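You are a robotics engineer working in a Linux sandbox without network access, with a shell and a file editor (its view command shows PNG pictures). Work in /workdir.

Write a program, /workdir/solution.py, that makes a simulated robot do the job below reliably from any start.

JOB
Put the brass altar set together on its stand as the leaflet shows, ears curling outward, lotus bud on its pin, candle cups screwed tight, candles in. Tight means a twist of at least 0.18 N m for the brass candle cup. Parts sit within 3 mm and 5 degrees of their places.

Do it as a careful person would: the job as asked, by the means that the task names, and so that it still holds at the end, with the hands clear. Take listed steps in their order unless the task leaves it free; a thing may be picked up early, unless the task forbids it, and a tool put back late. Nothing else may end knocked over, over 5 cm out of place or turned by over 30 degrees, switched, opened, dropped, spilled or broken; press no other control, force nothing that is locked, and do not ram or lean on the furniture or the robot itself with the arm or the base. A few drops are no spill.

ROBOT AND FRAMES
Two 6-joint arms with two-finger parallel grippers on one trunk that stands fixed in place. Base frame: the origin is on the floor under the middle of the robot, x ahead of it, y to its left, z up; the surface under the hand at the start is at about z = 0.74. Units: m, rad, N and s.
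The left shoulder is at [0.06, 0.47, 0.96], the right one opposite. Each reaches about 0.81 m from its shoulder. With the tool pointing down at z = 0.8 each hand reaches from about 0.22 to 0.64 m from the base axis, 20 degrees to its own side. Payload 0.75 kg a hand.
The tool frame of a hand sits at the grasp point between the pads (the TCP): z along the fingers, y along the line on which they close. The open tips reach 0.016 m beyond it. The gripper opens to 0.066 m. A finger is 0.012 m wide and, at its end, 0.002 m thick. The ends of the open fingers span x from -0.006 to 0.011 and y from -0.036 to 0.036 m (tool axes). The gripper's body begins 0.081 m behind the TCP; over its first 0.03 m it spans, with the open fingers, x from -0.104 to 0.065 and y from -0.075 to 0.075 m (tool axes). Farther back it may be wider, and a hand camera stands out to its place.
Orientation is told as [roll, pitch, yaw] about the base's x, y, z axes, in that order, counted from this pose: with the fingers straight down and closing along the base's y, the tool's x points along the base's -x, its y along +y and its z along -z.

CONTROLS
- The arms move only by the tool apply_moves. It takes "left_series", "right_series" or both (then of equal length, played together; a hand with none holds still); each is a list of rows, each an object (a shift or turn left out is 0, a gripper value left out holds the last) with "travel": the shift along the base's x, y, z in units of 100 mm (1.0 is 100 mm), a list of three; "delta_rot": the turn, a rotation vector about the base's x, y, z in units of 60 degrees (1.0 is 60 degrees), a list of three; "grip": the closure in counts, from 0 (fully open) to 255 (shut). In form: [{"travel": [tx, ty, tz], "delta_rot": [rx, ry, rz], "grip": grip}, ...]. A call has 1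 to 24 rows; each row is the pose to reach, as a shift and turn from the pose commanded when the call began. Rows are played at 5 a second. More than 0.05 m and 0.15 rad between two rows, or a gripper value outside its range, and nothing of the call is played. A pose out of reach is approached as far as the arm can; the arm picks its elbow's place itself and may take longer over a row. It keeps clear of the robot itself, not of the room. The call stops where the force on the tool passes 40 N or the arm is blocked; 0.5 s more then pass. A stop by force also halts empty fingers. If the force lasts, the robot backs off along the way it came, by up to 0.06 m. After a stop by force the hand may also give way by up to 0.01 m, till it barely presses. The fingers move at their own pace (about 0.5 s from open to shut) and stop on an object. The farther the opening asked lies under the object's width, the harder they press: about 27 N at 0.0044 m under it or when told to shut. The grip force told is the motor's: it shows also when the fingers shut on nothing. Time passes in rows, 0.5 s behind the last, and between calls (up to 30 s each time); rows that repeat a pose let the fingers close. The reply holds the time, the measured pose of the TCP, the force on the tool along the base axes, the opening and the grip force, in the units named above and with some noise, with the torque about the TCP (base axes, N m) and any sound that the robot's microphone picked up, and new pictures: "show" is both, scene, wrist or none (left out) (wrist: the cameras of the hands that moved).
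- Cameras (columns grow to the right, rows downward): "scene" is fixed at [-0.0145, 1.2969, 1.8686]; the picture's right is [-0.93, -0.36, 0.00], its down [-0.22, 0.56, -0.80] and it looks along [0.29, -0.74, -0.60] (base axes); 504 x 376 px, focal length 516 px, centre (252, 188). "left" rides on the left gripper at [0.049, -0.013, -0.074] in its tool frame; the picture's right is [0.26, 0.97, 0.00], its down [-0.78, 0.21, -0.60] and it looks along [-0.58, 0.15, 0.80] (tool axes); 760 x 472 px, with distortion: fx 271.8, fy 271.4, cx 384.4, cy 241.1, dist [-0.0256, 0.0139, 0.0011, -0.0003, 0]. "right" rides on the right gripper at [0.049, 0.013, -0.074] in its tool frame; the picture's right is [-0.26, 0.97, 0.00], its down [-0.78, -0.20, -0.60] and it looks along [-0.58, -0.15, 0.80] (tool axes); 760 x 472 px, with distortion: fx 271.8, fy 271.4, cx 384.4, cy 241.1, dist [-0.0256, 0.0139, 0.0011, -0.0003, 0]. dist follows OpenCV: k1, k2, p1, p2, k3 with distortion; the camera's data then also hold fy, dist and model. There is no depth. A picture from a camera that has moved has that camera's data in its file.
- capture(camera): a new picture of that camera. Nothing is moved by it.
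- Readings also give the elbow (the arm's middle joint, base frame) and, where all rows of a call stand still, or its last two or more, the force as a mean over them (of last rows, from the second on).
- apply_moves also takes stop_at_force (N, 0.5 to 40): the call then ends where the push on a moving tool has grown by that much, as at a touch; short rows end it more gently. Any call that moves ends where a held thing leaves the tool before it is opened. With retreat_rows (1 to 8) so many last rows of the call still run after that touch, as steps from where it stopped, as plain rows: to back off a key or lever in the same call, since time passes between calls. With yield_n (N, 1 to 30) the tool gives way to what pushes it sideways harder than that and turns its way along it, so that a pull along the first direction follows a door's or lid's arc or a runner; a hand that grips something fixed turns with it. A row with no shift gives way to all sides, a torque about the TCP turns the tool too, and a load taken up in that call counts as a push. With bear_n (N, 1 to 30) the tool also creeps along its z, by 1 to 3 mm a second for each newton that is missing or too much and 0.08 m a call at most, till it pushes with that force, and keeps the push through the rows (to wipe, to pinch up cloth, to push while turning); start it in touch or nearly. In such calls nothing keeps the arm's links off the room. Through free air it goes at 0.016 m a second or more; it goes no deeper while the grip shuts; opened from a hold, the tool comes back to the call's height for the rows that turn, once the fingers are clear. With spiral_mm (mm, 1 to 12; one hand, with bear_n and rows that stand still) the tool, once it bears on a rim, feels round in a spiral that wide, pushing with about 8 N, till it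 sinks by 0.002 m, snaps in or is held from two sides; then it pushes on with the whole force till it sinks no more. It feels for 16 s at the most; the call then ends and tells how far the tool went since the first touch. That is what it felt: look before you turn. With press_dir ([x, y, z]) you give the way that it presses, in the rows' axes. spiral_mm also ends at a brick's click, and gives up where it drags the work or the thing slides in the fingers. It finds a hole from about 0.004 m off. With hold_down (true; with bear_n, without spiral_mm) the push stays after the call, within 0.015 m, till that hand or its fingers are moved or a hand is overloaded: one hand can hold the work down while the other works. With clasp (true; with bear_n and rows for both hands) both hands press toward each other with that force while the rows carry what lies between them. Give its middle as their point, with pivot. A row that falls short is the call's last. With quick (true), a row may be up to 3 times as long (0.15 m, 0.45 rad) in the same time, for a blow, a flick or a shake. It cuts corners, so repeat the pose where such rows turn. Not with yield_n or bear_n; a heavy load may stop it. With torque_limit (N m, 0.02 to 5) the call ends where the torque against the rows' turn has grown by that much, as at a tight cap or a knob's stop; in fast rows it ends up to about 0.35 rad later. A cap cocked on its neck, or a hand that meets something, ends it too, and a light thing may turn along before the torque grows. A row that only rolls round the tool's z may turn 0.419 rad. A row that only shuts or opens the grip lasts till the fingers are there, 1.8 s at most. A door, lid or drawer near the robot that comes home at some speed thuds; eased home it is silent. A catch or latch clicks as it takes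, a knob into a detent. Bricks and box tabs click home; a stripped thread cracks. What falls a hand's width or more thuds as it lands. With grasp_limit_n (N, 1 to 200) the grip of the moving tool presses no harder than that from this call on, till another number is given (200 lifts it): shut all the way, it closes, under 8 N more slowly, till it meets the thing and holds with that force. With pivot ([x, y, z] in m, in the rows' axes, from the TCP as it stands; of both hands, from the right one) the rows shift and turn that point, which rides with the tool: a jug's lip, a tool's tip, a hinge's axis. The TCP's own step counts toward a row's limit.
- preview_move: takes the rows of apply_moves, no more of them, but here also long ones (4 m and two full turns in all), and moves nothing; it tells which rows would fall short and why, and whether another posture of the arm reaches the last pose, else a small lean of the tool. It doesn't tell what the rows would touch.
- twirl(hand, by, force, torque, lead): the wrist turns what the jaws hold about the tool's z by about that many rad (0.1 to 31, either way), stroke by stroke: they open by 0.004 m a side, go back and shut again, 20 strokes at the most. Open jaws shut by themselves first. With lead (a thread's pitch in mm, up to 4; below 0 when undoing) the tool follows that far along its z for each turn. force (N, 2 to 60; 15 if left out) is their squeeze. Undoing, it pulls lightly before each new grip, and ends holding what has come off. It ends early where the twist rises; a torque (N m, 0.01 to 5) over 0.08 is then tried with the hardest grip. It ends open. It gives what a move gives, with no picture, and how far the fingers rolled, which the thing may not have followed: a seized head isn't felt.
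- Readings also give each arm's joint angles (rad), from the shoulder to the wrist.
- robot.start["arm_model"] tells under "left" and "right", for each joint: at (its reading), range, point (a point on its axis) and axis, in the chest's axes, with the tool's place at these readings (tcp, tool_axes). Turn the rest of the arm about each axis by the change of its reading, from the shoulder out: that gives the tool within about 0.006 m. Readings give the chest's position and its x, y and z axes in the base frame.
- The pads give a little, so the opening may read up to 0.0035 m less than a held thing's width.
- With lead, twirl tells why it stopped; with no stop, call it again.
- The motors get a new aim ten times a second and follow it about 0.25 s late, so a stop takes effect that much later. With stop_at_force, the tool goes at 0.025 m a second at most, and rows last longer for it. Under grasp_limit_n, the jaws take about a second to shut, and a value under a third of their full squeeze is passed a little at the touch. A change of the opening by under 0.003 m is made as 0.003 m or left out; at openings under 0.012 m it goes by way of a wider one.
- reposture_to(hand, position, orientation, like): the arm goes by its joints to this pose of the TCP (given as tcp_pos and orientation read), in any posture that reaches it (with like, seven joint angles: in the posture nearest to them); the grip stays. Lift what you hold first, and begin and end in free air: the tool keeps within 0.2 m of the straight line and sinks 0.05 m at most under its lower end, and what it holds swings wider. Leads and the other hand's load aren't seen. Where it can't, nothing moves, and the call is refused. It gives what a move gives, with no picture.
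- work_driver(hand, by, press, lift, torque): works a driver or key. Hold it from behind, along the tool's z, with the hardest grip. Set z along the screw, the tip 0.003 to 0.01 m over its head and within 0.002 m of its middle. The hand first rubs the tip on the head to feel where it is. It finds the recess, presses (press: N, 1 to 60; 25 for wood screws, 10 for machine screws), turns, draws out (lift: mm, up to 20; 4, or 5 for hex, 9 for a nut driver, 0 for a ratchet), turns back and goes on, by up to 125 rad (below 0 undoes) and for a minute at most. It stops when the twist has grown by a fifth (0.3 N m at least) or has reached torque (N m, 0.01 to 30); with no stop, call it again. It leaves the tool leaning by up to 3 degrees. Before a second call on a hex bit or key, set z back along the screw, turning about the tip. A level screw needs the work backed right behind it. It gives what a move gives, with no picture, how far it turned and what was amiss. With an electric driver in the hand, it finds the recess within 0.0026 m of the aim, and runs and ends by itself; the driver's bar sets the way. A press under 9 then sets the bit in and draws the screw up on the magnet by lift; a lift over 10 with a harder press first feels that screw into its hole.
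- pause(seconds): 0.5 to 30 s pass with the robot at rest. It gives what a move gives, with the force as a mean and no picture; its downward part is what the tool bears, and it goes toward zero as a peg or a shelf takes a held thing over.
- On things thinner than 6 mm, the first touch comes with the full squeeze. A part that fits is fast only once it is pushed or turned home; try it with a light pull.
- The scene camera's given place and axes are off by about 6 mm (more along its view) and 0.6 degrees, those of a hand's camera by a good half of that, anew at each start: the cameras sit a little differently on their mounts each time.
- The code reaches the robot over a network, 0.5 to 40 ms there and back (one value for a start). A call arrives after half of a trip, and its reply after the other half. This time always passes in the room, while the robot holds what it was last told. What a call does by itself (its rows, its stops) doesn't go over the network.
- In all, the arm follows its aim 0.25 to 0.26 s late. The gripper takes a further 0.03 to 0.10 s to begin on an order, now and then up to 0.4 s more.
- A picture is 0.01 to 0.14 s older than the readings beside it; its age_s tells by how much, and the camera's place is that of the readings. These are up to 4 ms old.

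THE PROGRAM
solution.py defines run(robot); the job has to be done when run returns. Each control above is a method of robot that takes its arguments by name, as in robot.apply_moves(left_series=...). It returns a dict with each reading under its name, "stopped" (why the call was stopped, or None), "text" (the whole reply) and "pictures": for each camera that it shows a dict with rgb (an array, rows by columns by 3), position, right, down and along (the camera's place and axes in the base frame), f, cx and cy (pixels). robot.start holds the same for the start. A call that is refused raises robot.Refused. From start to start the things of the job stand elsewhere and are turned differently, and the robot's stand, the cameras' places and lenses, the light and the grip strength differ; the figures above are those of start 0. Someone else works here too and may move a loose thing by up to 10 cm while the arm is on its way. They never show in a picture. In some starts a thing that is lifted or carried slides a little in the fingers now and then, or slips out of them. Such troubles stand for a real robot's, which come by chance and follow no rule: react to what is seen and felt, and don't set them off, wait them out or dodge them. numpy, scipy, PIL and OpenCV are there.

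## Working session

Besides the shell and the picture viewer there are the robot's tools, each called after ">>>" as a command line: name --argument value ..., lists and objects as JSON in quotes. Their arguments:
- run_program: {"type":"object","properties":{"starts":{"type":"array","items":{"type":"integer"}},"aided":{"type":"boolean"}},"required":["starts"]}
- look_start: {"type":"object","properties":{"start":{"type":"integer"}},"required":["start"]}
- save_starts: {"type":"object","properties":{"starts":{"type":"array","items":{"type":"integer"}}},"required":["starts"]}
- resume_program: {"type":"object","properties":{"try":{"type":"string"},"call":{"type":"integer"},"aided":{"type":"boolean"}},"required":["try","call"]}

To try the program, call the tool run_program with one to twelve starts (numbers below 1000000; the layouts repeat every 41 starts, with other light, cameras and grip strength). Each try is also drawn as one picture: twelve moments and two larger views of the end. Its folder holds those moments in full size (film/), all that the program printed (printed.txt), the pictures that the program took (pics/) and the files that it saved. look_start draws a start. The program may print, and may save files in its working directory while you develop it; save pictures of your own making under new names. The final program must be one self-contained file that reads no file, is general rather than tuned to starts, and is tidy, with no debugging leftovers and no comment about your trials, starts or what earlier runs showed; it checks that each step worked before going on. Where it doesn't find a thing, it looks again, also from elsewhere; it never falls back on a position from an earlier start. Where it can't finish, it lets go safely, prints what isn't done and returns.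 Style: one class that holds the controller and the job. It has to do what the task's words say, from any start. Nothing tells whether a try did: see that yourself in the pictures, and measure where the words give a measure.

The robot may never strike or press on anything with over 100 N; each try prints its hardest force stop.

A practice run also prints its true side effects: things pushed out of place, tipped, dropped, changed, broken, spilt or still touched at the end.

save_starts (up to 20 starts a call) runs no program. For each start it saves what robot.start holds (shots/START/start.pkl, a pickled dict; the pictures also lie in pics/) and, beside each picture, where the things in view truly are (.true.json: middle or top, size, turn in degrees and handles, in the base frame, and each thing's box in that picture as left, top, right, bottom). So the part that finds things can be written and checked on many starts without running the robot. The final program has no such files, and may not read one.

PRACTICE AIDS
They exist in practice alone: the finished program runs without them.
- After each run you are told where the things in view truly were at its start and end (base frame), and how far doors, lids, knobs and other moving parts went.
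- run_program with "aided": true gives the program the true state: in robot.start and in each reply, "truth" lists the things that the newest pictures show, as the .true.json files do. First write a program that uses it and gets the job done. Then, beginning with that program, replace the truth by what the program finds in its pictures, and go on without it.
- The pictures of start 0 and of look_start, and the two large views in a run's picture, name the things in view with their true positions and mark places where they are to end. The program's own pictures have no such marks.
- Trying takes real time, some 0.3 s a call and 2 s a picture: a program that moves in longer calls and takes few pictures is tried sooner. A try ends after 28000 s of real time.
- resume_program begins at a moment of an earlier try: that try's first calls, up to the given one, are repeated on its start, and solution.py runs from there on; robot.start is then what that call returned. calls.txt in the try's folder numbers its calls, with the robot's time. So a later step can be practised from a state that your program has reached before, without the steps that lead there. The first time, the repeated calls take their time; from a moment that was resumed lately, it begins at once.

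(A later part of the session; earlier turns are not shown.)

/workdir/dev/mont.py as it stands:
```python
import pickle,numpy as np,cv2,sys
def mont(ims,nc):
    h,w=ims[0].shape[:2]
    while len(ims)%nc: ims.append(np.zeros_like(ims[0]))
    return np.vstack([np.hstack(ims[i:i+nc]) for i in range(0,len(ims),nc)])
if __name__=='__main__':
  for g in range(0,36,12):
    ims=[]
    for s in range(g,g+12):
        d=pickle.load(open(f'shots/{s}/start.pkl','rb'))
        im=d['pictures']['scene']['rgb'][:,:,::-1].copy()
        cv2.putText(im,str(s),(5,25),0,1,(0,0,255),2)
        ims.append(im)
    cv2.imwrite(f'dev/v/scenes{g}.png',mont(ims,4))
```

>>> run_program --starts '[66,67,68,69,70,71]' --aided true

```text
start 66: the program ran to its end; ended at 2147 s after 1566 calls; force stops 0; side effects: none; picture: runs/042_start66/film.png
truly, at the start (base frame, m): brass bell piece middle [0.302, 0.212, 0.755], turned -93.0 degrees; brass vase piece middle [0.514, -0.289, 0.763], turned -145.0 degrees; brass drip pan middle [0.449, 0.277, 0.747], turned -102.0 degrees; brass neck piece middle [0.29, 0.023, 0.752], turned -177.0 degrees; red altar candle middle [0.367, -0.287, 0.775], turned -102.0 degrees; brass censer ear middle [0.26, -0.212, 0.748], turned -85.0 degrees; brass bell piece middle [0.435, -0.319, 0.755], turned 79.0 degrees; brass vase piece middle [0.525, 0.235, 0.763], turned -53.0 degrees; brass drip pan middle [0.655, -0.419, 0.747], turned 103.0 degrees; brass neck piece middle [0.584, -0.115, 0.752], turned 25.0 degrees; red altar candle middle [0.358, -0.33, 0.775], turned -102.0 degrees; brass censer ear middle [0.334, -0.447, 0.774], turned -102.0 degrees; brass censer pot middle [0.344, -0.073, 0.777], turned -99.0 degrees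; brass censer lid middle [0.306, 0.119, 0.765], turned -65.0 degrees; brass lotus bud middle [0.582, -0.055, 0.758], turned -135.0 degrees; brass candle cup middle [0.288, 0.403, 0.757], turned -2.0 degrees
truly, at the end (base frame, m): brass bell piece middle [0.481, 0.095, 0.791], turned -31.0 degrees; brass vase piece middle [0.48, -0.174, 0.828], turned -131.0 degrees; brass drip pan middle [0.481, 0.095, 0.858], turned -125.0 degrees; brass neck piece middle [0.481, 0.095, 0.878], turned -163.0 degrees; red altar candle middle [0.48, 0.095, 0.937], turned -136.0 degrees; brass censer ear middle [0.481, 0.022, 0.846], turned 90.0 degrees; brass bell piece middle [0.481, -0.175, 0.791], turned -26.0 degrees; brass vase piece middle [0.481, 0.095, 0.828], turned -48.0 degrees; brass drip pan middle [0.481, -0.175, 0.858], turned 138.0 degrees; brass neck piece middle [0.481, -0.175, 0.878], turned 69.0 degrees; red altar candle middle [0.481, -0.175, 0.937], turned -142.0 degrees; brass censer ear middle [0.481, -0.101, 0.846], turned -90.0 degrees; brass censer pot middle [0.481, -0.039, 0.807], turned 90.0 degrees; brass censer lid middle [0.481, -0.038, 0.862], turned -90.0 degrees; brass lotus bud middle [0.482, -0.038, 0.895], turned 158.0 degrees; brass candle cup middle [0.48, -0.175, 0.907], turned 71.0 degrees
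.6  0.2] | stand 0.00 0.0 | at [482.3  92.9 166. ] lean 0.5 true [480.  95.] z[166. 229.] tilt 0 yaw -136.0 
CK #1559 t=2142 rss 611 
    swing #1560 right q [40 20 78  0 38  4] miss [ 0.6 -0.   0.2 -0.  -0.1  0.2]
    swing #1561 right q [26  8 85  0 50  3] miss [-0.1 -0.1  0.3  0.  -0.3  0.3]
    swing #1562 right q [13 -3 93  0 63  1] miss [-0.4  0.  -0.2  0.3  0.2 -0.4]
    swing #1563 right q [  0 -15 100   0  75   0] miss [-0.1  0.1 -0.1 -0.5  0.1  0. ]
The altar set stands complete.








































































































































































































































































































































































































































































































































































































































































































































































































































































































































































































































































































































































































































































































































































































































































































































































































































































































































































































































































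#63 forced drop of bell; #617 forced drop of cup; #1073 forced drop of pot; #1392 forced drop of candle; #1474 the next candle does not show
VERDICT 16 seen, worst 2.2 mm 3 deg, twists ['0.39', '0.28'] OK

start 67: the program ran to its end; ended at 2401 s after 1712 calls; force stops 0; side effects: none; picture: runs/042_start67/film.png
truly, at the start (base frame, m): brass bell piece middle [0.424, 0.288, 0.755], turned 175.0 degrees; brass vase piece middle [0.454, -0.297, 0.763], turned -52.0 degrees; brass drip pan middle [0.439, 0.381, 0.747], turned -20.0 degrees; brass neck piece middle [0.267, 0.414, 0.752], turned 99.0 degrees; red altar candle middle [0.308, -0.194, 0.775], turned -102.0 degrees; brass censer ear middle [0.421, -0.212, 0.745], turned 7.0 degrees; brass bell piece middle [0.378, -0.49, 0.755], turned 87.0 degrees; brass vase piece middle [0.352, 0.002, 0.763], turned -89.0 degrees; brass neck piece middle [0.52, -0.183, 0.752], turned 146.0 degrees; red altar candle middle [0.299, -0.237, 0.775], turned -102.0 degrees; brass censer ear middle [0.275, -0.354, 0.774], turned -102.0 degrees; brass censer pot middle [0.311, 0.244, 0.777], turned 107.0 degrees; brass censer lid middle [0.336, 0.12, 0.765], turned 87.0 degrees; brass lotus bud middle [0.339, -0.067, 0.758], turned 65.0 degrees; brass candle cup middle [0.656, 0.288, 0.757], turned 178.0 degrees; brass candle cup middle [0.255, 0.136, 0.757], turned -116.0 degrees
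truly, at the end (base frame, m): brass bell piece middle [0.481, 0.195, 0.791], turned -117.0 degrees; brass vase piece middle [0.481, -0.075, 0.828], turned -66.0 degrees; brass drip pan middle [0.481, 0.195, 0.858], turned -104.0 degrees; brass neck piece middle [0.481, 0.195, 0.878], turned -73.0 degrees; red altar candle middle [0.481, 0.194, 0.937], turned -36.0 degrees; brass bell piece middle [0.481, -0.075, 0.791], turned 61.0 degrees; brass vase piece middle [0.481, 0.195, 0.828], turned -4.0 degrees; brass drip pan middle [0.481, -0.075, 0.858], turned 172.0 degrees; brass neck piece middle [0.481, -0.075, 0.878], turned 161.0 degrees; red altar candle middle [0.481, -0.075, 0.937], turned -148.0 degrees; brass censer ear middle [0.481, 0.121, 0.846], turned 90.0 degrees; brass censer pot middle [0.481, 0.059, 0.807], turned 90.0 degrees; brass censer lid middle [0.481, 0.058, 0.862], turned 90.0 degrees; brass candle cup middle [0.481, 0.195, 0.907], turned 176.0 degrees; brass candle cup middle [0.48, -0.075, 0.907], turned 166.0 degrees; pine holder middle [0.293, -0.275, 0.75], turned -101.0 degrees
4
  look #1706 candle sup 0.76 n72 sur 0.4 step [-0.3  0.4 -0.2  0.  -0.6 -0.1] | stand 0.00 0.0 | at [476.5 199.7 166.4] lean 1.5 true [481. 194.] z[166. 229.] tilt 0 yaw -36.0 
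CK #1706 t=2396 rss 611 
    swing #1707 left q [-33 -21 142  -7   8  -2] miss [ 0.2  0.  -0.   0.9  0.5 -0.4]
    swing #1708 left q [-17 -18 121  -4  41  -1] miss [-0.1 -0.1 -0.  -0.1  0.  -0.8]
    swing #1709 left q [  0 -15 100   0  75   0] miss [ 0.2 -0.   0.2 -0.6 -0.1  0.6]
The altar set stands complete.








































































































































































































































































































































































































































































































































































































































































































































































































































































































































































































































































































































































































































































































































































































































































































































































































































































































































































































































































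#83 forced drop of bell; #282 forced drop of vase; #1263 the ear sits badly in the fingers; #1388 forced drop of lid; #1505 forced drop of bud
VERDICT 17 seen, worst 2.0 mm 3 deg, twists ['0.26', '0.27'] OK

start 68: the program ran to its end; ended at 2352 s after 1624 calls; force stops 0; side effects: none; picture: runs/042_start68/film.png
truly, at the start (base frame, m): brass bell piece middle [0.34, 0.006, 0.755], turned 118.0 degrees; brass vase piece middle [0.583, -0.336, 0.763], turned 65.0 degrees; brass drip pan middle [0.314, 0.132, 0.747], turned -106.0 degrees; brass neck piece middle [0.463, 0.153, 0.752], turned 93.0 degrees; red altar candle middle [0.333, -0.321, 0.775], turned -90.0 degrees; brass censer ear middle [0.246, -0.442, 0.748], turned 171.0 degrees; brass bell piece middle [0.439, -0.475, 0.755], turned 50.0 degrees; brass vase piece middle [0.553, 0.179, 0.763], turned -107.0 degrees; brass drip pan middle [0.492, -0.384, 0.747], turned -105.0 degrees; brass neck piece middle [0.355, -0.251, 0.752], turned -127.0 degrees; red altar candle middle [0.334, -0.365, 0.775], turned -90.0 degrees; brass censer ear middle [0.334, -0.484, 0.774], turned -90.0 degrees; brass censer pot middle [0.244, -0.036, 0.777], turned -85.0 degrees; brass censer lid middle [0.348, -0.151, 0.765], turned 6.0 degrees; brass lotus bud middle [0.251, -0.289, 0.758], turned -179.0 degrees; brass candle cup middle [0.365, 0.354, 0.757], turned -29.0 degrees
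truly, at the end (base frame, m): brass bell piece middle [0.481, 0.044, 0.791], turned -175.0 degrees; brass vase piece middle [0.481, -0.225, 0.828], turned 62.0 degrees; brass drip pan middle [0.481, 0.044, 0.858], turned -151.0 degrees; brass neck piece middle [0.481, 0.044, 0.878], turned 115.0 degrees; red altar candle middle [0.48, -0.226, 0.937], turned -142.0 degrees; brass censer ear middle [0.481, -0.028, 0.846], turned 90.0 degrees; brass bell piece middle [0.481, -0.225, 0.791], turned 161.0 degrees; brass vase piece middle [0.481, 0.044, 0.828], turned -122.0 degrees; brass drip pan middle [0.481, -0.225, 0.858], turned -111.0 degrees; brass neck piece middle [0.481, -0.225, 0.878], turned -151.0 degrees; red altar candle middle [0.481, 0.045, 0.937], turned -158.0 degrees; brass censer ear middle [0.481, -0.151, 0.846], turned -90.0 degrees; brass censer pot middle [0.481, -0.09, 0.807], turned -90.0 degrees; brass censer lid middle [0.481, -0.089, 0.862], turned -90.0 degrees; brass lotus bud middle [0.481, -0.088, 0.895], turned 86.0 degrees; brass candle cup middle [0.48, 0.045, 0.907], turned -3.0 degrees
ook #1618 candle sup 0.71 n46 sur 0.4 step [ 0.3 -0.2 -0.5 -0.3 -0.2  0. ] | stand 0.00 0.0 | at [476.4  46.5 165.7] lean 1.0 true [481.  45.] z[166. 229.] tilt 0 yaw -158.0 
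CK #1618 t=2348 rss 664 
    swing #1619 right q [34 14 83 -1 47 -1] miss [ 0.5 -0.1  0.2 -0.1 -0.1 -0.3]
    swing #1620 right q [17 -1 91  0 61 -1] miss [-0.3 -0.1  0.1  0.2  0.1  0.2]
    swing #1621 right q [  0 -15 100   0  75   0] miss [-0.4 -0.1  0.1  0.2 -0.1 -0.5]
The altar set stands complete.








































































































































































































































































































































































































































































































































































































































































































































































































































































































































































































































































































































































































































































































































































































































































































































































































































































































































































































































































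#304 forced drop of pan; #576 forced drop of cup; #1024 forced drop of pot; push ear; #1178 the ear is not where it was; push ear; #1399 forced drop of lid
VERDICT 16 seen, worst 2.5 mm 3 deg, twists ['0.32', '0.37'] OK

start 69: the program ran to its end; ended at 2321 s after 1678 calls; force stops 0; side effects: none; picture: runs/042_start69/film.png
truly, at the start (base frame, m): brass bell piece middle [0.499, 0.195, 0.755], turned -92.0 degrees; brass vase piece middle [0.562, -0.344, 0.763], turned -90.0 degrees; brass drip pan middle [0.633, 0.3, 0.747], turned 94.0 degrees; brass neck piece middle [0.649, 0.217, 0.752], turned 11.0 degrees; red altar candle middle [0.374, -0.278, 0.775], turned -71.0 degrees; brass censer ear middle [0.632, -0.288, 0.748], turned 31.0 degrees; brass bell piece middle [0.287, -0.403, 0.755], turned 156.0 degrees; brass vase piece middle [0.306, 0.308, 0.763], turned -41.0 degrees; brass drip pan middle [0.411, -0.177, 0.747], turned 103.0 degrees; brass neck piece middle [0.291, -0.162, 0.752], turned 170.0 degrees; red altar candle middle [0.388, -0.32, 0.775], turned -71.0 degrees; brass censer ear middle [0.427, -0.432, 0.774], turned -71.0 degrees; brass censer pot middle [0.418, 0.008, 0.777], turned 86.0 degrees; brass censer lid middle [0.33, -0.015, 0.765], turned 70.0 degrees; brass lotus bud middle [0.633, -0.217, 0.758], turned 39.0 degrees; brass candle cup middle [0.536, 0.276, 0.757], turned 82.0 degrees
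truly, at the end (base frame, m): brass bell piece middle [0.531, 0.095, 0.791], turned -70.0 degrees; brass vase piece middle [0.531, -0.175, 0.828], turned -87.0 degrees; brass drip pan middle [0.531, 0.095, 0.858], turned 72.0 degrees; brass neck piece middle [0.531, 0.094, 0.878], turned -5.0 degrees; red altar candle middle [0.53, 0.095, 0.937], turned -106.0 degrees; brass censer ear middle [0.53, 0.022, 0.846], turned 90.0 degrees; brass bell piece middle [0.531, -0.175, 0.791], turned 80.0 degrees; brass vase piece middle [0.531, 0.094, 0.828], turned 40.0 degrees; brass drip pan middle [0.531, -0.175, 0.858], turned 95.0 degrees; brass neck piece middle [0.531, -0.175, 0.878], turned 24.0 degrees; red altar candle middle [0.53, -0.174, 0.937], turned -105.0 degrees; brass censer ear middle [0.53, -0.101, 0.846], turned -90.0 degrees; brass censer pot middle [0.53, -0.039, 0.807], turned 90.0 degrees; brass censer lid middle [0.529, -0.038, 0.862], turned 90.0 degrees; brass lotus bud middle [0.529, -0.038, 0.895], turned 4.0 degrees; brass candle cup middle [0.531, 0.095, 0.907], turned 23.0 degrees
[530.  95.] z[166. 229.] tilt 0 yaw -106.0 
CK #1671 t=2317 rss 703 
    swing #1672 right q [ 40  24  76 -16  33  21] miss [ 0.6  0.   0.1 -0.6 -0.3  0.7]
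    swing #1673 right q [ 27  11  84 -11  47  14] miss [-0.2 -0.1  0.1  0.2 -0.  -0.5]
    swing #1674 right q [13 -2 92 -5 61  7] miss [-0.3  0.1 -0.1 -0.1  0.   0.2]
    swing #1675 right q [  0 -15 100   0  75   0] miss [-0.2  0.2 -0.2  0.1  0.3 -0. ]
The altar set stands complete.








































































































































































































































































































































































































































































































































































































































































































































































































































































































































































































































































































































































































































































































































































































































































































































































































































































































































































































































































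#322 the pan is not where it was; #431 forced drop of neck; #639 forced drop of cup; #1146 forced drop of pot; #1524 forced drop of candle
VERDICT 17 seen, worst 1.5 mm 3 deg, twists ['0.27', '0.27'] BAD(2) lid off 2.8 tilt 0 yaw 0; bud off 2.8 tilt 0 yaw 0

start 70: the program ran to its end; ended at 10278 s after 5881 calls; force stops 0; side effects: none; picture: runs/042_start70/film.png
truly, at the start (base frame, m): brass bell piece middle [0.587, 0.111, 0.755], turned 169.0 degrees; brass vase piece middle [0.326, -0.228, 0.763], turned 142.0 degrees; brass drip pan middle [0.549, 0.229, 0.747], turned -84.0 degrees; brass neck piece middle [0.411, 0.18, 0.752], turned 169.0 degrees; red altar candle middle [0.402, -0.324, 0.775], turned -117.0 degrees; brass censer ear middle [0.488, -0.315, 0.748], turned 35.0 degrees; brass bell piece middle [0.651, -0.338, 0.755], turned 7.0 degrees; brass vase piece middle [0.311, 0.198, 0.763], turned 86.0 degrees; brass drip pan middle [0.488, -0.456, 0.747], turned 163.0 degrees; brass neck piece middle [0.268, -0.283, 0.752], turned 79.0 degrees; red altar candle middle [0.382, -0.363, 0.775], turned -117.0 degrees; brass censer ear middle [0.329, -0.469, 0.774], turned -117.0 degrees; brass censer pot middle [0.264, -0.069, 0.777], turned -69.0 degrees; brass censer lid middle [0.312, 0.105, 0.765], turned -138.0 degrees; brass lotus bud middle [0.353, -0.16, 0.758], turned 12.0 degrees; brass candle cup middle [0.333, 0.36, 0.757], turned -34.0 degrees
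truly, at the end (base frame, m): brass bell piece middle [0.481, 0.094, 0.791], turned -145.0 degrees; brass vase piece middle [0.479, -0.175, 0.828], turned 96.0 degrees; brass drip pan middle [0.48, 0.095, 0.858], turned -88.0 degrees; brass neck piece middle [0.48, 0.094, 0.878], turned 91.0 degrees; red altar candle middle [0.403, -0.326, 0.775], turned -117.0 degrees; brass censer ear middle [0.544, -0.288, 0.753], turned 103.0 degrees; brass bell piece middle [0.479, -0.175, 0.791], turned 44.0 degrees; brass vase piece middle [0.48, 0.094, 0.828], turned 54.0 degrees; brass drip pan middle [0.479, -0.175, 0.858], turned -175.0 degrees; brass neck piece middle [0.479, -0.175, 0.878], turned 60.0 degrees; red altar candle middle [0.383, -0.365, 0.775], turned -117.0 degrees; brass censer ear middle [0.481, 0.021, 0.846], turned 89.0 degrees; brass censer pot middle [0.48, -0.041, 0.807], turned -91.0 degrees; brass censer lid middle [0.312, 0.105, 0.765], turned -138.0 degrees; brass lotus bud middle [0.353, -0.16, 0.758], turned 12.0 degrees; brass candle cup middle [0.48, 0.095, 0.907], turned -164.0 degrees

















































































































































































































































































































































































































































































































































































































































































































































































































































































































































































































































































































































































































































































































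

























































































































































































































































































































































































































































































#361 forced drop of neck; #533 forced drop of cup; #953 forced drop of ear; push ear; push ear; push ear; push ear; push ear; push ear; push ear; push ear; push ear; push ear; push ear; push ear; push ear; push ear; push ear; push ear; push ear; push ear; push ear; push ear; push ear; push ear; push ear; push ear; push ear; push ear; push ear; push ear; push ear; push ear; push ear; push ear; push ear; push ear; push ear; push ear; push ear; push ear; #4095 the parts do not stay in their places; push ear; push ear; push ear; push ear; push ear; push ear; push ear; push ear; push ear; push ear;
VERDICT 16 seen, worst 1.1 mm 3 deg, twists ['0.35', '0.34'] BAD(5) candle off 234.2 tilt 0 yaw 0; ear off 217.7 tilt 117 yaw 13; candle off 267.5 tilt 0 yaw 0

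start 71: the program ran to its end; ended at 1951 s after 1415 calls; force stops 0; side effects: none; picture: runs/042_start71/film.png
truly, at the start (base frame, m): brass bell piece middle [0.47, 0.264, 0.755], turned 29.0 degrees; brass vase piece middle [0.374, -0.345, 0.763], turned 115.0 degrees; brass drip pan middle [0.376, 0.344, 0.747], turned -126.0 degrees; brass neck piece middle [0.244, 0.273, 0.752], turned 96.0 degrees; red altar candle middle [0.25, -0.24, 0.775], turned -84.0 degrees; brass censer ear middle [0.352, -0.266, 0.748], turned -178.0 degrees; brass bell piece middle [0.478, -0.26, 0.755], turned 154.0 degrees; brass vase piece middle [0.549, 0.166, 0.763], turned -51.0 degrees; brass drip pan middle [0.417, -0.442, 0.747], turned 126.0 degrees; brass neck piece middle [0.529, -0.191, 0.752], turned 72.0 degrees; red altar candle middle [0.255, -0.284, 0.775], turned -84.0 degrees; brass censer ear middle [0.268, -0.402, 0.774], turned -84.0 degrees; brass censer pot middle [0.255, 0.157, 0.777], turned 82.0 degrees; brass censer lid middle [0.291, -0.006, 0.765], turned 21.0 degrees; brass lotus bud middle [0.306, -0.122, 0.758], turned 171.0 degrees; brass candle cup middle [0.454, 0.448, 0.757], turned -179.0 degrees
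truly, at the end (base frame, m): brass bell piece middle [0.431, 0.145, 0.791], turned -35.0 degrees; brass vase piece middle [0.43, -0.125, 0.828], turned 177.0 degrees; brass drip pan middle [0.43, 0.145, 0.858], turned -148.0 degrees; brass neck piece middle [0.43, 0.145, 0.878], turned -159.0 degrees; red altar candle middle [0.251, -0.24, 0.775], turned -84.0 degrees; brass censer ear middle [0.432, 0.072, 0.846], turned 89.0 degrees; brass bell piece middle [0.43, -0.124, 0.791], turned 178.0 degrees; brass vase piece middle [0.43, 0.144, 0.828], turned -102.0 degrees; brass drip pan middle [0.431, -0.125, 0.858], turned -169.0 degrees; brass neck piece middle [0.43, -0.125, 0.878], turned 95.0 degrees; red altar candle middle [0.256, -0.284, 0.775], turned -84.0 degrees; brass censer ear middle [0.428, -0.052, 0.846], turned -91.0 degrees; brass censer pot middle [0.43, 0.01, 0.807], turned 89.0 degrees; brass censer lid middle [0.275, -0.008, 0.765], turned 29.0 degrees; brass lotus bud middle [0.434, 0.009, 0.836], turned -146.0 degrees; brass candle cup middle [0.43, 0.145, 0.907], turned 167.0 degrees
uble: the next bud does not show
    swing #1411 right q [ 13 -12 103   7  68 -17] miss [-0.1  0.1  0.1  0.1  0.2 -0.1]
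    swing #1412 right q [  0 -15 100   0  75   0] miss [-0.  -0.1  0.2  0.2 -0.2  0. ]
Not done: bud not in its place, candle not in its place.








































































































































































































































































































































































































































































































































































































































































































































































































































































































































































































































































































































































































































































































































































































































































































































































































































































































































































































































































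#171 forced drop of vase; #372 forced drop of pan; #1062 forced drop of lid; #1127 forced drop of bud; #1235 the bud is not where it was left; #1281 the next bud does not show; #1325 the next bud does not show; #1367 the next bud does not show; #1410 the next bud does not show
VERDICT 16 seen, worst 2.5 mm 3 deg, twists ['0.32', '0.27'] BAD(4) candle off 267.9 tilt 0 yaw 0; candle off 286.6 tilt 0 yaw 0; lid off 184.2 tilt 0 yaw 61
```

```bash
cd /workdir/dev; f=../runs/042_start71/printed.txt; n=$(grep -n "forced drop of lid" $f | head -1 | cut -d: -f1); tail -n +$((n-2)) $f | grep -E "FORCED|SURVEY|PICK|Trouble|look" | sed -e 's/  */ /g' | cut -c1-210 | head -24; sed -n 1,140p ../src/c_vision.py
```

```text
FORCED DROP lid [279.4 -7. 795. ]
Trouble: forced drop of lid
SURVEY 4 cpu 14: holder(264,-321) candle(260,-283) candle(255,-239) bud(309,-120)
PICK bud left at [ 309.5 -120.1] cost 0.0 tilt 30 head -68 -> seat [432.8 11.9]
 look #1115 bud sup 0.50 n88 sur 1.1 step [-0.4 -0.6 -0.4 -0.3 -0. -0.2] | stand 0.64 1.3 | at [ 309. -120.6 -0.1] lean 0.0 true [ 306. -122.] z[ 0. 37.] tilt 0 yaw 171.0 
 look #1117 bud sup 0.50 n108 sur 1.5 step [-0.3 -0.5 -0.5 -0.3 -0.1 -0.6] | stand 0.71 1.2 | at [ 308.6 -120.9 -0.1] lean 0.0 true [ 306. -122.] z[ 0. 37.] tilt 0 yaw 171.0 
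 look #1123 bud sup 0.70 n91 sur 0.7 step [ 0.5 -0.7 0. -1.4 -0.9 0. ] | stand 0.73 1.0 | at [ 308.7 -120.3 28.7] lean 1.4 true [ 306. -121.] z[28. 66.] tilt 1 yaw 171.0 bad holder:0.25
FORCED DROP bud [338.7 -99.5 822.7]
Trouble: forced drop of bud
SURVEY 5 cpu 61: holder(264,-321) candle(260,-283) candle(255,-239) bud(353,14)
PICK bud right at [353. 13.6] cost 0.7 tilt 23 head 5 -> seat [432.5 12.1]
 look #1203 bud sup 0.52 n91 sur 0.9 step [ 0.7 0.1 -0.5 -0.4 -0. -0.8] | stand 0.74 0.7 | at [353.6 13.8 -1.4] lean 0.6 true [350. 12.] z[ 0. 37.] tilt 0 yaw 163.0 bad lid:0.21
 look #1205 bud sup 0.47 n112 sur 0.7 step [ 0.2 0.2 -0.3 -0.5 0.1 0.6] | stand 0.71 2.3 | at [353.7 14. -1.7] lean 0.5 true [350. 12.] z[ 0. 37.] tilt 0 yaw 163.0 bad lid:0.11
 look #1211 bud sup 0.64 n105 sur 0.6 step [ 0.2 0.3 0.2 0.7 -0.7 0.1] | stand 0.74 0.6 | at [354.2 15.8 31. ] lean 1.3 true [351. 14.] z[32. 70.] tilt 1 yaw 163.0 bad lid:0.11
 look #1215 bud sup 0.65 n107 sur 1.9 step [-0.7 -0.8 -0.4 -0.3 -0.2 -0.2] | stand 0.74 0.7 | at [431.3 9.7 166.6] lean 1.8 true [430. 7.] z[165. 204.] tilt 3 yaw -146.0 
 look #1217 bud sup 0.61 n109 sur 0.4 step [-0.1 -0.1 -0.1 -0.2 0. -0.1] | stand 0.72 0.9 | at [429.7 14.1 155. ] lean 1.2 true [429. 12.] z[154. 192.] tilt 2 yaw -145.0 
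 look #1230 bud sup 0.63 n66 sur 0.2 step [-0.1 -0. -0. -0. -0. -0. ] | stand 0.73 1.0 | at [435.4 11.1 122.9] lean 0.9 true [434. 9.] z[122. 160.] tilt 2 yaw -146.0 
 look #1235 bud sup 0.18 n69 sur 4.0 step [-4.1 0.8 -3.7 -1.1 -6.9 0.2] | stand 0.74 0.6 | at [435.6 11.3 122.6] lean 0.9 true [434. 9.] z[ 78. 115.] tilt 0 yaw -146.0 bad lid:0.30
Trouble: the bud is not where it was left
SURVEY 6 cpu 47: holder(264,-320) candle(260,-282) candle(255,-239)
Trouble: the next bud does not show
SURVEY 7 cpu 56: holder(264,-320) candle(260,-283) candle(255,-239)
Trouble: the next bud does not show
SURVEY 8 cpu 52: holder(264,-320) candle(260,-283) candle(255,-239)


# ---------------------------------------------------------------- pictures

GRAZING = 0.1  # a face seen flatter than this mirrors what lies behind it and doesn't show


def camera_pose(picture):
    axes = np.array([picture['right'], picture['down'], picture['along']], float).T
    return frame(picture['position'], Rotation.from_matrix(axes).as_matrix())


def tinted(logs):
    """Log colours with more weight on hue than on brightness."""
    return logs * 3 ** 0.5 + logs.mean(-1, keepdims=True) * (3 ** -0.5 - 3 ** 0.5)


def warmer(warmth, ground):
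    return np.clip((warmth - float(ground) - 0.15) / 0.35, 0, 1)


def make_view(picture):
    """A picture with its lens, its colours, their slopes, and how much warmer than the table each pixel is."""
    shades = picture['rgb'].astype(np.float32) + 25
    logs = cv2.GaussianBlur(np.log(shades), (0, 0), 0.7)
    warmth = logs[..., 0] - logs[..., 2]
    table = np.median(np.append(warmth[(warmth < -0.03) & (logs[..., 1] > np.log(100))], -0.25))
    soft = cv2.GaussianBlur(tinted(logs), (0, 0), 0.8)
    return Record(rgb=picture['rgb'], shades=cv2.GaussianBlur(shades, (0, 0), 0.7),
                  warmth=warmth, foreground=warmer(warmth, table),
                  slopes=[cv2.Sobel(soft, cv2.CV_32F, i, 1 - i, scale=0.25) for i in (1, 0)],
                  focal=np.array([picture['f'], picture.get('fy', picture['f'])]),
                  centre=np.array([picture['cx'], picture['cy']]), lens=np.array(picture.get('dist', np.zeros(5))),
                  free=np.ones(warmth.shape, np.float32))


def pixels(view, points):
    """Pixels of points given in the camera's axes; points far outside the field of view stay outside."""
    flat = points[..., :2] / np.maximum(points[..., 2:], 1e-3)
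    x, y = flat[..., 0], flat[..., 1]
    k1, k2, p1, p2, _ = view.lens
    square = np.minimum(x * x + y * y, 4)
    gain = 1 + k1 * square + k2 * square ** 2 + np.clip(2 * p1 * y + 2 * p2 * x, -0.1, 0.1)
    return np.stack([x * gain + p2 * square, y * gain + p1 * square], -1) * view.focal + view.centre


def project(view, points):
    return pixels(view, (points - view.pose[:3, 3]) @ view.pose[:3, :3])


def sample(image, spots):
    """Bilinear samples at a 2-D array of pixels; zero outside the picture."""
    return cv2.remap(image, np.clip(spots, -9, 9999).astype(np.float32), None, cv2.INTER_LINEAR)


def silhouette(view, solids, pose):
    """The pixels that convex solids cover."""
    covered = np.zeros(view.free.shape, np.uint8)
    for solid in solids:
        points = carry(inv(view.pose) @ pose, solid)
        front, back = points[points[:, 2] >= 0.004], points[points[:, 2] < 0.004]
        if len(front):
            share = (front[:, None, 2:] - 0.004) / (front[:, None, 2:] - back[:, 2:])
            points = np.vstack([front, (front[:, None] + share * (back - front[:, None])).reshape(-1, 3)])
            points = points / points[:, 2:]
            loop = points[cv2.convexHull(points[:, :2].astype(np.float32), returnPoints=False)[:, 0]]
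            loop = np.linspace(loop, np.roll(loop, -1, 0), 12, endpoint=False, axis=1).reshape(-1, 3)
            cv2.fillPoly(covered, [(np.clip(pixels(view, loop), -2e4, 2e4) * 16).astype(np.int32)], 1, shift=4)
    return covered


def hidden(shape, points, eye):
    """Which points the shape hides from the eye, all in the shape's axes."""
    here = points @ shape.planes[:, :3].T + shape.planes[:, 3]
    there = shape.planes[:, :3] @ eye + shape.planes[:, 3]
    with np.errstate(divide='ignore', invalid='ignore'):
        share = here / (here - there)
    enter = np.maximum.reduceat(np.where(here > 0, np.where(there > 0, 2, share), 0), shape.first, axis=1)
    leave = np.minimum.reduceat(np.where((here <= 0) & (there > 0), share, 1), shape.first, axis=1)
    return (enter < leave).any(1)


def outline(view, shape, pose, others=(), spacing=3.0, rim_only=False):
    """Evenly spaced points on the visible edges of a shape, with their pixels and outward normals."""
    eye = carry(inv(pose), view.pose[None, :3, 3])[0]
    sight = eye - shape.ends.mean(1, keepdims=True)
    facing = (sight * shape.normals).sum(2) > GRAZING * norm(sight, axis=2)
    limb = facing[:, 0] != facing[:, 1]
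    rim_only = rim_only or shape.rim_only
    edges = np.nonzero(limb if rim_only else limb | (facing[:, 0] & shape.sharp))[0]
    start, along = shape.ends[edges, 0], shape.ends[edges, 1] - shape.ends[edges, 0]
    sight = sight[edges, 0]
    counts = norm(np.cross(along, sight), axis=1) / np.maximum((sight ** 2).sum(1), 9e-4) * view.focal[0] / spacing
    marks = np.arange(0.5, counts.sum() - 1e-6)
    i = np.searchsorted(np.cumsum(counts), marks)
    points = start[i] + along[i] * (1 - (np.cumsum(counts)[i] - marks) / counts[i])[:, None]
    outward = shape.normals[edges[i]].sum(1)
    outward /= norm(outward, axis=1)[:, None] + 1e-9
    across = np.cross(along[i], points - eye)
    across *= (np.where((across * outward).sum(1) < 0, -1, 1) / (norm(across, axis=1) + 1e-12))[:, None]
    spots = project(view, carry(pose, points))
    keep = sample(view.free, spots[None])[0] > 0.99 if len(i) else np.zeros(0, bool)
    keep[keep] = ~hidden(shape, (points + 2e-4 * outward)[keep], eye)
    if rim_only:
        keep[keep] = ~hidden(shape, (eye + 3 * (points + 3e-4 * across - eye))[keep], eye)
    for other, place in others:
        relative = inv(place) @ pose
        origin = carry(relative, eye[None])[0]
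        ends = carry(relative, points + 2e-4 * outward)
        rays = ends - origin
        share = np.clip((rays @ (other.middle - origin)) / (rays * rays).sum(1), 0, 1)
        near = keep & (norm(origin + share[:, None] * rays - other.middle, axis=1) < other.radius)
        if near.any():
            keep[near] = ~hidden(other, ends[near], origin)
    points, spots = points[keep], spots[keep]
    tangent = project(view, carry(pose, points + 1e-3 * along[i][keep])) - spots
    normals = tangent[:, ::-1] * [1, -1] / (norm(tangent, axis=1)[:, None] + 1e-12)
    side = ((project(view, carry(pose, points + 1e-4 * across[keep])) - spots) * normals).sum(1)
    return Record(points=points, spots=spots, normals=normals * np.where(side < 0, -1, 1)[:, None],
                  limb=limb[edges[i]][keep], share=keep.mean() if len(keep) else 0.0)


def edges_near(view, line, reach):
    """Offsets and strengths of the colour steps along each normal of an outline."""
    steps = np.arange(-reach, reach + 0.01, 0.5)
    normals = line.normals[:, None]
    spots, tangents = line.spots[:, None] + steps[:, None] * normals, normals[..., ::-1] * [-1, 1]
    ahead, behind = (sum(sample(view.shades, spots + side * normals + k * tangents) for k in (-1, 0, 1))
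                     for side in (0.7, -0.7))
    level = np.sqrt(ahead.max(1, keepdims=True) * np.maximum(ahead.min(1, keepdims=True), 75)) + 1
    size = norm(tinted((ahead - behind) / level), axis=2) * (sample(view.free, spots) > 0.99)
    before, at, after = size[:, :-2], size[:, 1:-1], size[:, 2:]
    peak = (at >= before) & (at > after) & (before > 0) & (after > 0)
    fine = np.clip((before - after) / np.minimum(before - 2 * at + after, -1e-6), -1, 1) / 4
    return steps[1:-1] + fine, peak * (at ** 2 / (at ** 2 + 0.15 ** 2)) ** 2


def pull(edges, at, width):
    """How far, and how surely, the picture's edges pull outline points that have moved by `at`."""
    offsets, strengths = edges
```

```bash
cd /workdir/dev && sed -n 1,40p lib.py | cut -c1-220; grep -ln "find_seated\|survey()" *.py; sed -n 140,250p ../src/c_vision.py
```

```text
import pickle,time,glob,sys,os
from mont import mont
def load_src():
    return ''.join(open(f).read() for f in sorted(glob.glob('/workdir/src/[a-z]_*.py')))
open('/tmp/built.py','w').write(load_src())
exec(compile(load_src(),'/tmp/built.py','exec'))
np.set_printoptions(suppress=True,precision=2,linewidth=190)
def run_dir(tag): return '/workdir/runs/'+tag
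def load_log(tag):
    d=run_dir(tag); L=pickle.load(open(d+'/log.pkl','rb'))
    F={h:iter(sorted(glob.glob(f'{d}/pics/*_{h}.png'),key=lambda f:int(os.path.basename(f).split('_')[0]))) for h in('left','right','scene')}
    for name,kw,o in L:
        for h,p in o['pictures'].items(): p['file']=next(F[h],None)
    return L
def with_rgb(o):
    for p in o['pictures'].values():
        if 'rgb' not in p: p['rgb']=cv2.imread(p['file'])[:,:,::-1].copy()
    return o
def draw(view,items,k=1,roi=None,img=None,flip=True):
    im=cv2.resize((view.rgb if img is None else img)[:,:,::-1].copy(),None,fx=k,fy=k,interpolation=cv2.INTER_CUBIC)
    for i,(S,T,*c) in enumerate(items):
        o=outline(view,S,T,[x[:2] for x in items[:i]+items[i+1:]],spacing=3/k**.5)
        for u,v in (o.spots+.5)*k-.5: cv2.circle(im,(int(round(u)),int(round(v))),0 if k<3 else 1,c[0] if c else (255,0,255),-1)
    if roi is not None:
        x0,y0,x1,y1=[int(a*k) for a in roi]; P=2000; im=cv2.copyMakeBorder(im,P,P,P,P,cv2.BORDER_CONSTANT)[y0+P:y1+P,x0+P:x1+P]
    return np.ascontiguousarray(im[::-1,::-1] if flip else im)
def label(im,t): cv2.putText(im,str(t),(4,16),0,.55,(0,255,255),2); return im
def save(ims,nc,name='a'): cv2.imwrite(f'/workdir/dev/v/{name}.png',mont(list(ims),nc))
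class Fake:
    def __init__(s,start): s.start=start
def survey_views(tag):
    L=load_log(tag); job=AltarJob(Fake(with_rgb(L[0][2]))); views=[]; truth={}
    for n,kw,o in L:
        job.read(with_rgb(o))
        for a in job.arms:
            if a.side in o['pictures']: views.append(job.take_view(a))
        for t in o.get('truth',[]): truth[tuple(t['centre'])]=t
    return job,views,list(truth.values())
TAGS=['012_start%d'%i for i in(0,1,2,4,8,10,22,36)]
NM=dict(bell='bell',vase='vase',pan='pan',neck='neck',cup='cup',bud='bud',pot='pot',lid='lid',ear='ear',candle='altar candle')
e15.py
e16.py
e17.py
e5.py
ed1.py
ed8.py
fg.py
    offsets, strengths = edges
    offsets = offsets - at[:, None]
    weights = strengths * np.exp(-0.5 * (offsets / width) ** 2)
    total = weights.sum(1)
    return (weights * offsets).sum(1) / (total + 1e-9), total / (total + 0.25)


def pixel_slopes(view, pose, line):
    """Pixel shift along each normal for a step of the thing (shift, and turn about its origin)."""
    axes, levers = view.pose[:3, :3], line.points @ pose[:3, :3].T
    points = (pose[:3, 3] + levers - view.pose[:3, 3]) @ axes
    flat = line.normals * view.focal / points[:, 2:]
    shift = np.c_[flat, -(flat * points[:, :2]).sum(1) / points[:, 2]] @ axes.T
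    return np.c_[shift, np.cross(levers, shift)]


def lever(offset):
    """Turns a step about one point into the same step about a point that lies `offset` from it."""
    matrix = np.eye(6)
    matrix[:3, 3:] = np.cross(np.eye(3), offset).T
    return matrix


def contrast(view, line, poses, depth=2.0):
    """For each pose: summed foreground inside less outside the outline, and the number of points seen."""
    spots = project(view, carry(poses, line.points))
    seen = sample(view.free, spots)
    step = sample(view.foreground, spots - depth * line.normals) - sample(view.foreground, spots + depth * line.normals)
    return (step * seen).sum(1), seen.sum(1)


def edginess(view, line, poses):
    """For each pose: summed strength of the colour steps across the outline, and the number of points seen."""
    spots = project(view, carry(poses, line.points))
    seen = sample(view.free, spots)
    x, y = (sample(slope, spots) for slope in view.slopes)
    nx, ny = line.normals[:, :1], line.normals[:, 1:]
    across, along = ((x * nx + y * ny) ** 2).sum(2), ((y * nx - x * ny) ** 2).sum(2)
    return (np.maximum(across - 2 * along, 0) / (across + 0.15 ** 2) * seen).sum(1), seen.sum(1)


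def match(views, shape, poses, others=(), measures=(contrast, edginess), spacing=4.0):
    """How well the pictures show the shape at each of some nearby poses (0 to 1), and on how many points."""
    base = poses[norm(poses[:, :3, 3] - poses[:, :3, 3].mean(0), axis=1).argmin()]
    score, count = np.zeros(len(poses)), np.zeros(len(poses))
    for measure in measures:
        total, count = np.zeros(len(poses)), np.zeros(len(poses))
        for view in views:
            line = outline(view, shape, base, others, spacing, rim_only=measure is contrast)
            if len(line.points) >= 6:
                value, seen = measure(view, line, poses)
                total, count = total + value, count + seen
        score += total / (count + 8) / len(measures)
    return score, count


def lattice(*ranges):
    """All combinations of evenly spaced values; each range is (half extent, step)."""
    axes = [np.arange(-round(extent / step), round(extent / step) + 1) * step for extent, step in ranges]
    return np.stack(np.meshgrid(*axes, indexing='ij'), -1).reshape(-1, len(axes))


def seek(view, shape, pose, spread, others, seed):
    """The step, within what the covariance `spread` allows, that brings an outline near the picture's edges."""
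    random, stiffness = np.random.default_rng(seed), inv(spread)
    step, cloud = np.zeros(6), spread
    size = shape.halves.max(0).min() * view.focal[0] / norm(carry(pose, shape.middle[None])[0] - view.pose[:3, 3])
    for _ in range(9):
        line = outline(view, shape, nudged(pose, step), others, spacing=4 + size / 8)
        if len(line.points) < 8:
            break
        slopes = pixel_slopes(view, nudged(pose, step), line)
        blur = np.sqrt(((slopes @ cloud) * slopes).sum(1).mean())
        if blur < 1.2:
            break
        rim = outline(view, shape, nudged(pose, step), others, spacing=4 + size / 8, rim_only=True)
        steps = step + 1.3 * random.standard_normal((500, 6)) @ np.linalg.cholesky(cloud).T
        poses = nudged(pose, steps)
        score = edginess(view, line, poses)[0] / len(line.points) - 0.004 * ((steps @ stiffness) * steps).sum(1)
        if len(rim.points):
            score += contrast(view, rim, poses, np.clip(blur / 2, 2, 2 + size / 2))[0] / (len(rim.points) + 10)
        best = steps[np.argsort(-score)[:25]]
        step = best[:4].mean(0)
        cloud = (best - step).T @ (best - step) / len(best) + 0.03 * cloud
    return step


def align(view, shape, pose, spread, others, step):
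    """Draws a shape's edges onto the picture's: the step, the information gained, and the share of edges that show."""
    stiffness = inv(spread)
    for width in (2.0, 1.2, 0.9):
        moved, before = nudged(pose, step), step
        line = outline(view, shape, moved, others, spacing=2.5)
        if len(line.points) < 12:
            return Record(step=np.zeros(6), information=np.zeros((6, 6)), support=0.0, count=0, surprise=0.0, share=0.0)
        edges, slopes = edges_near(view, line, np.ceil(3 * width)), pixel_slopes(view, moved, line)
        for _ in range(3):
            offsets, weights = pull(edges, slopes @ (step - before), width)
            weighted = slopes.T * weights / (3 * width ** 2)
            step = step + np.linalg.solve(weighted @ slopes + stiffness, weighted @ offsets - stiffness @ step)
    return Record(step=step, information=weighted @ slopes, support=(weights * (abs(offsets) < 1)).mean(),
                  count=len(weights), surprise=np.sqrt(step @ stiffness @ step), share=line.share)


def fit(view, shape, pose, spread, others=(), tries=1):
    """The best alignment of a shape with a picture, from where it is thought to be and from some searches round it."""
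    starts = [np.zeros(6)] + [seek(view, shape, pose, spread, others, seed) for seed in range(tries)]
    fits = [align(view, shape, pose, spread, others, start) for start in starts]
    count = np.median([found.count for found in fits])
    return max(fits, key=lambda found: found.support * min(found.count / (count + 1), 1) - 0.003 * found.surprise ** 2)
```

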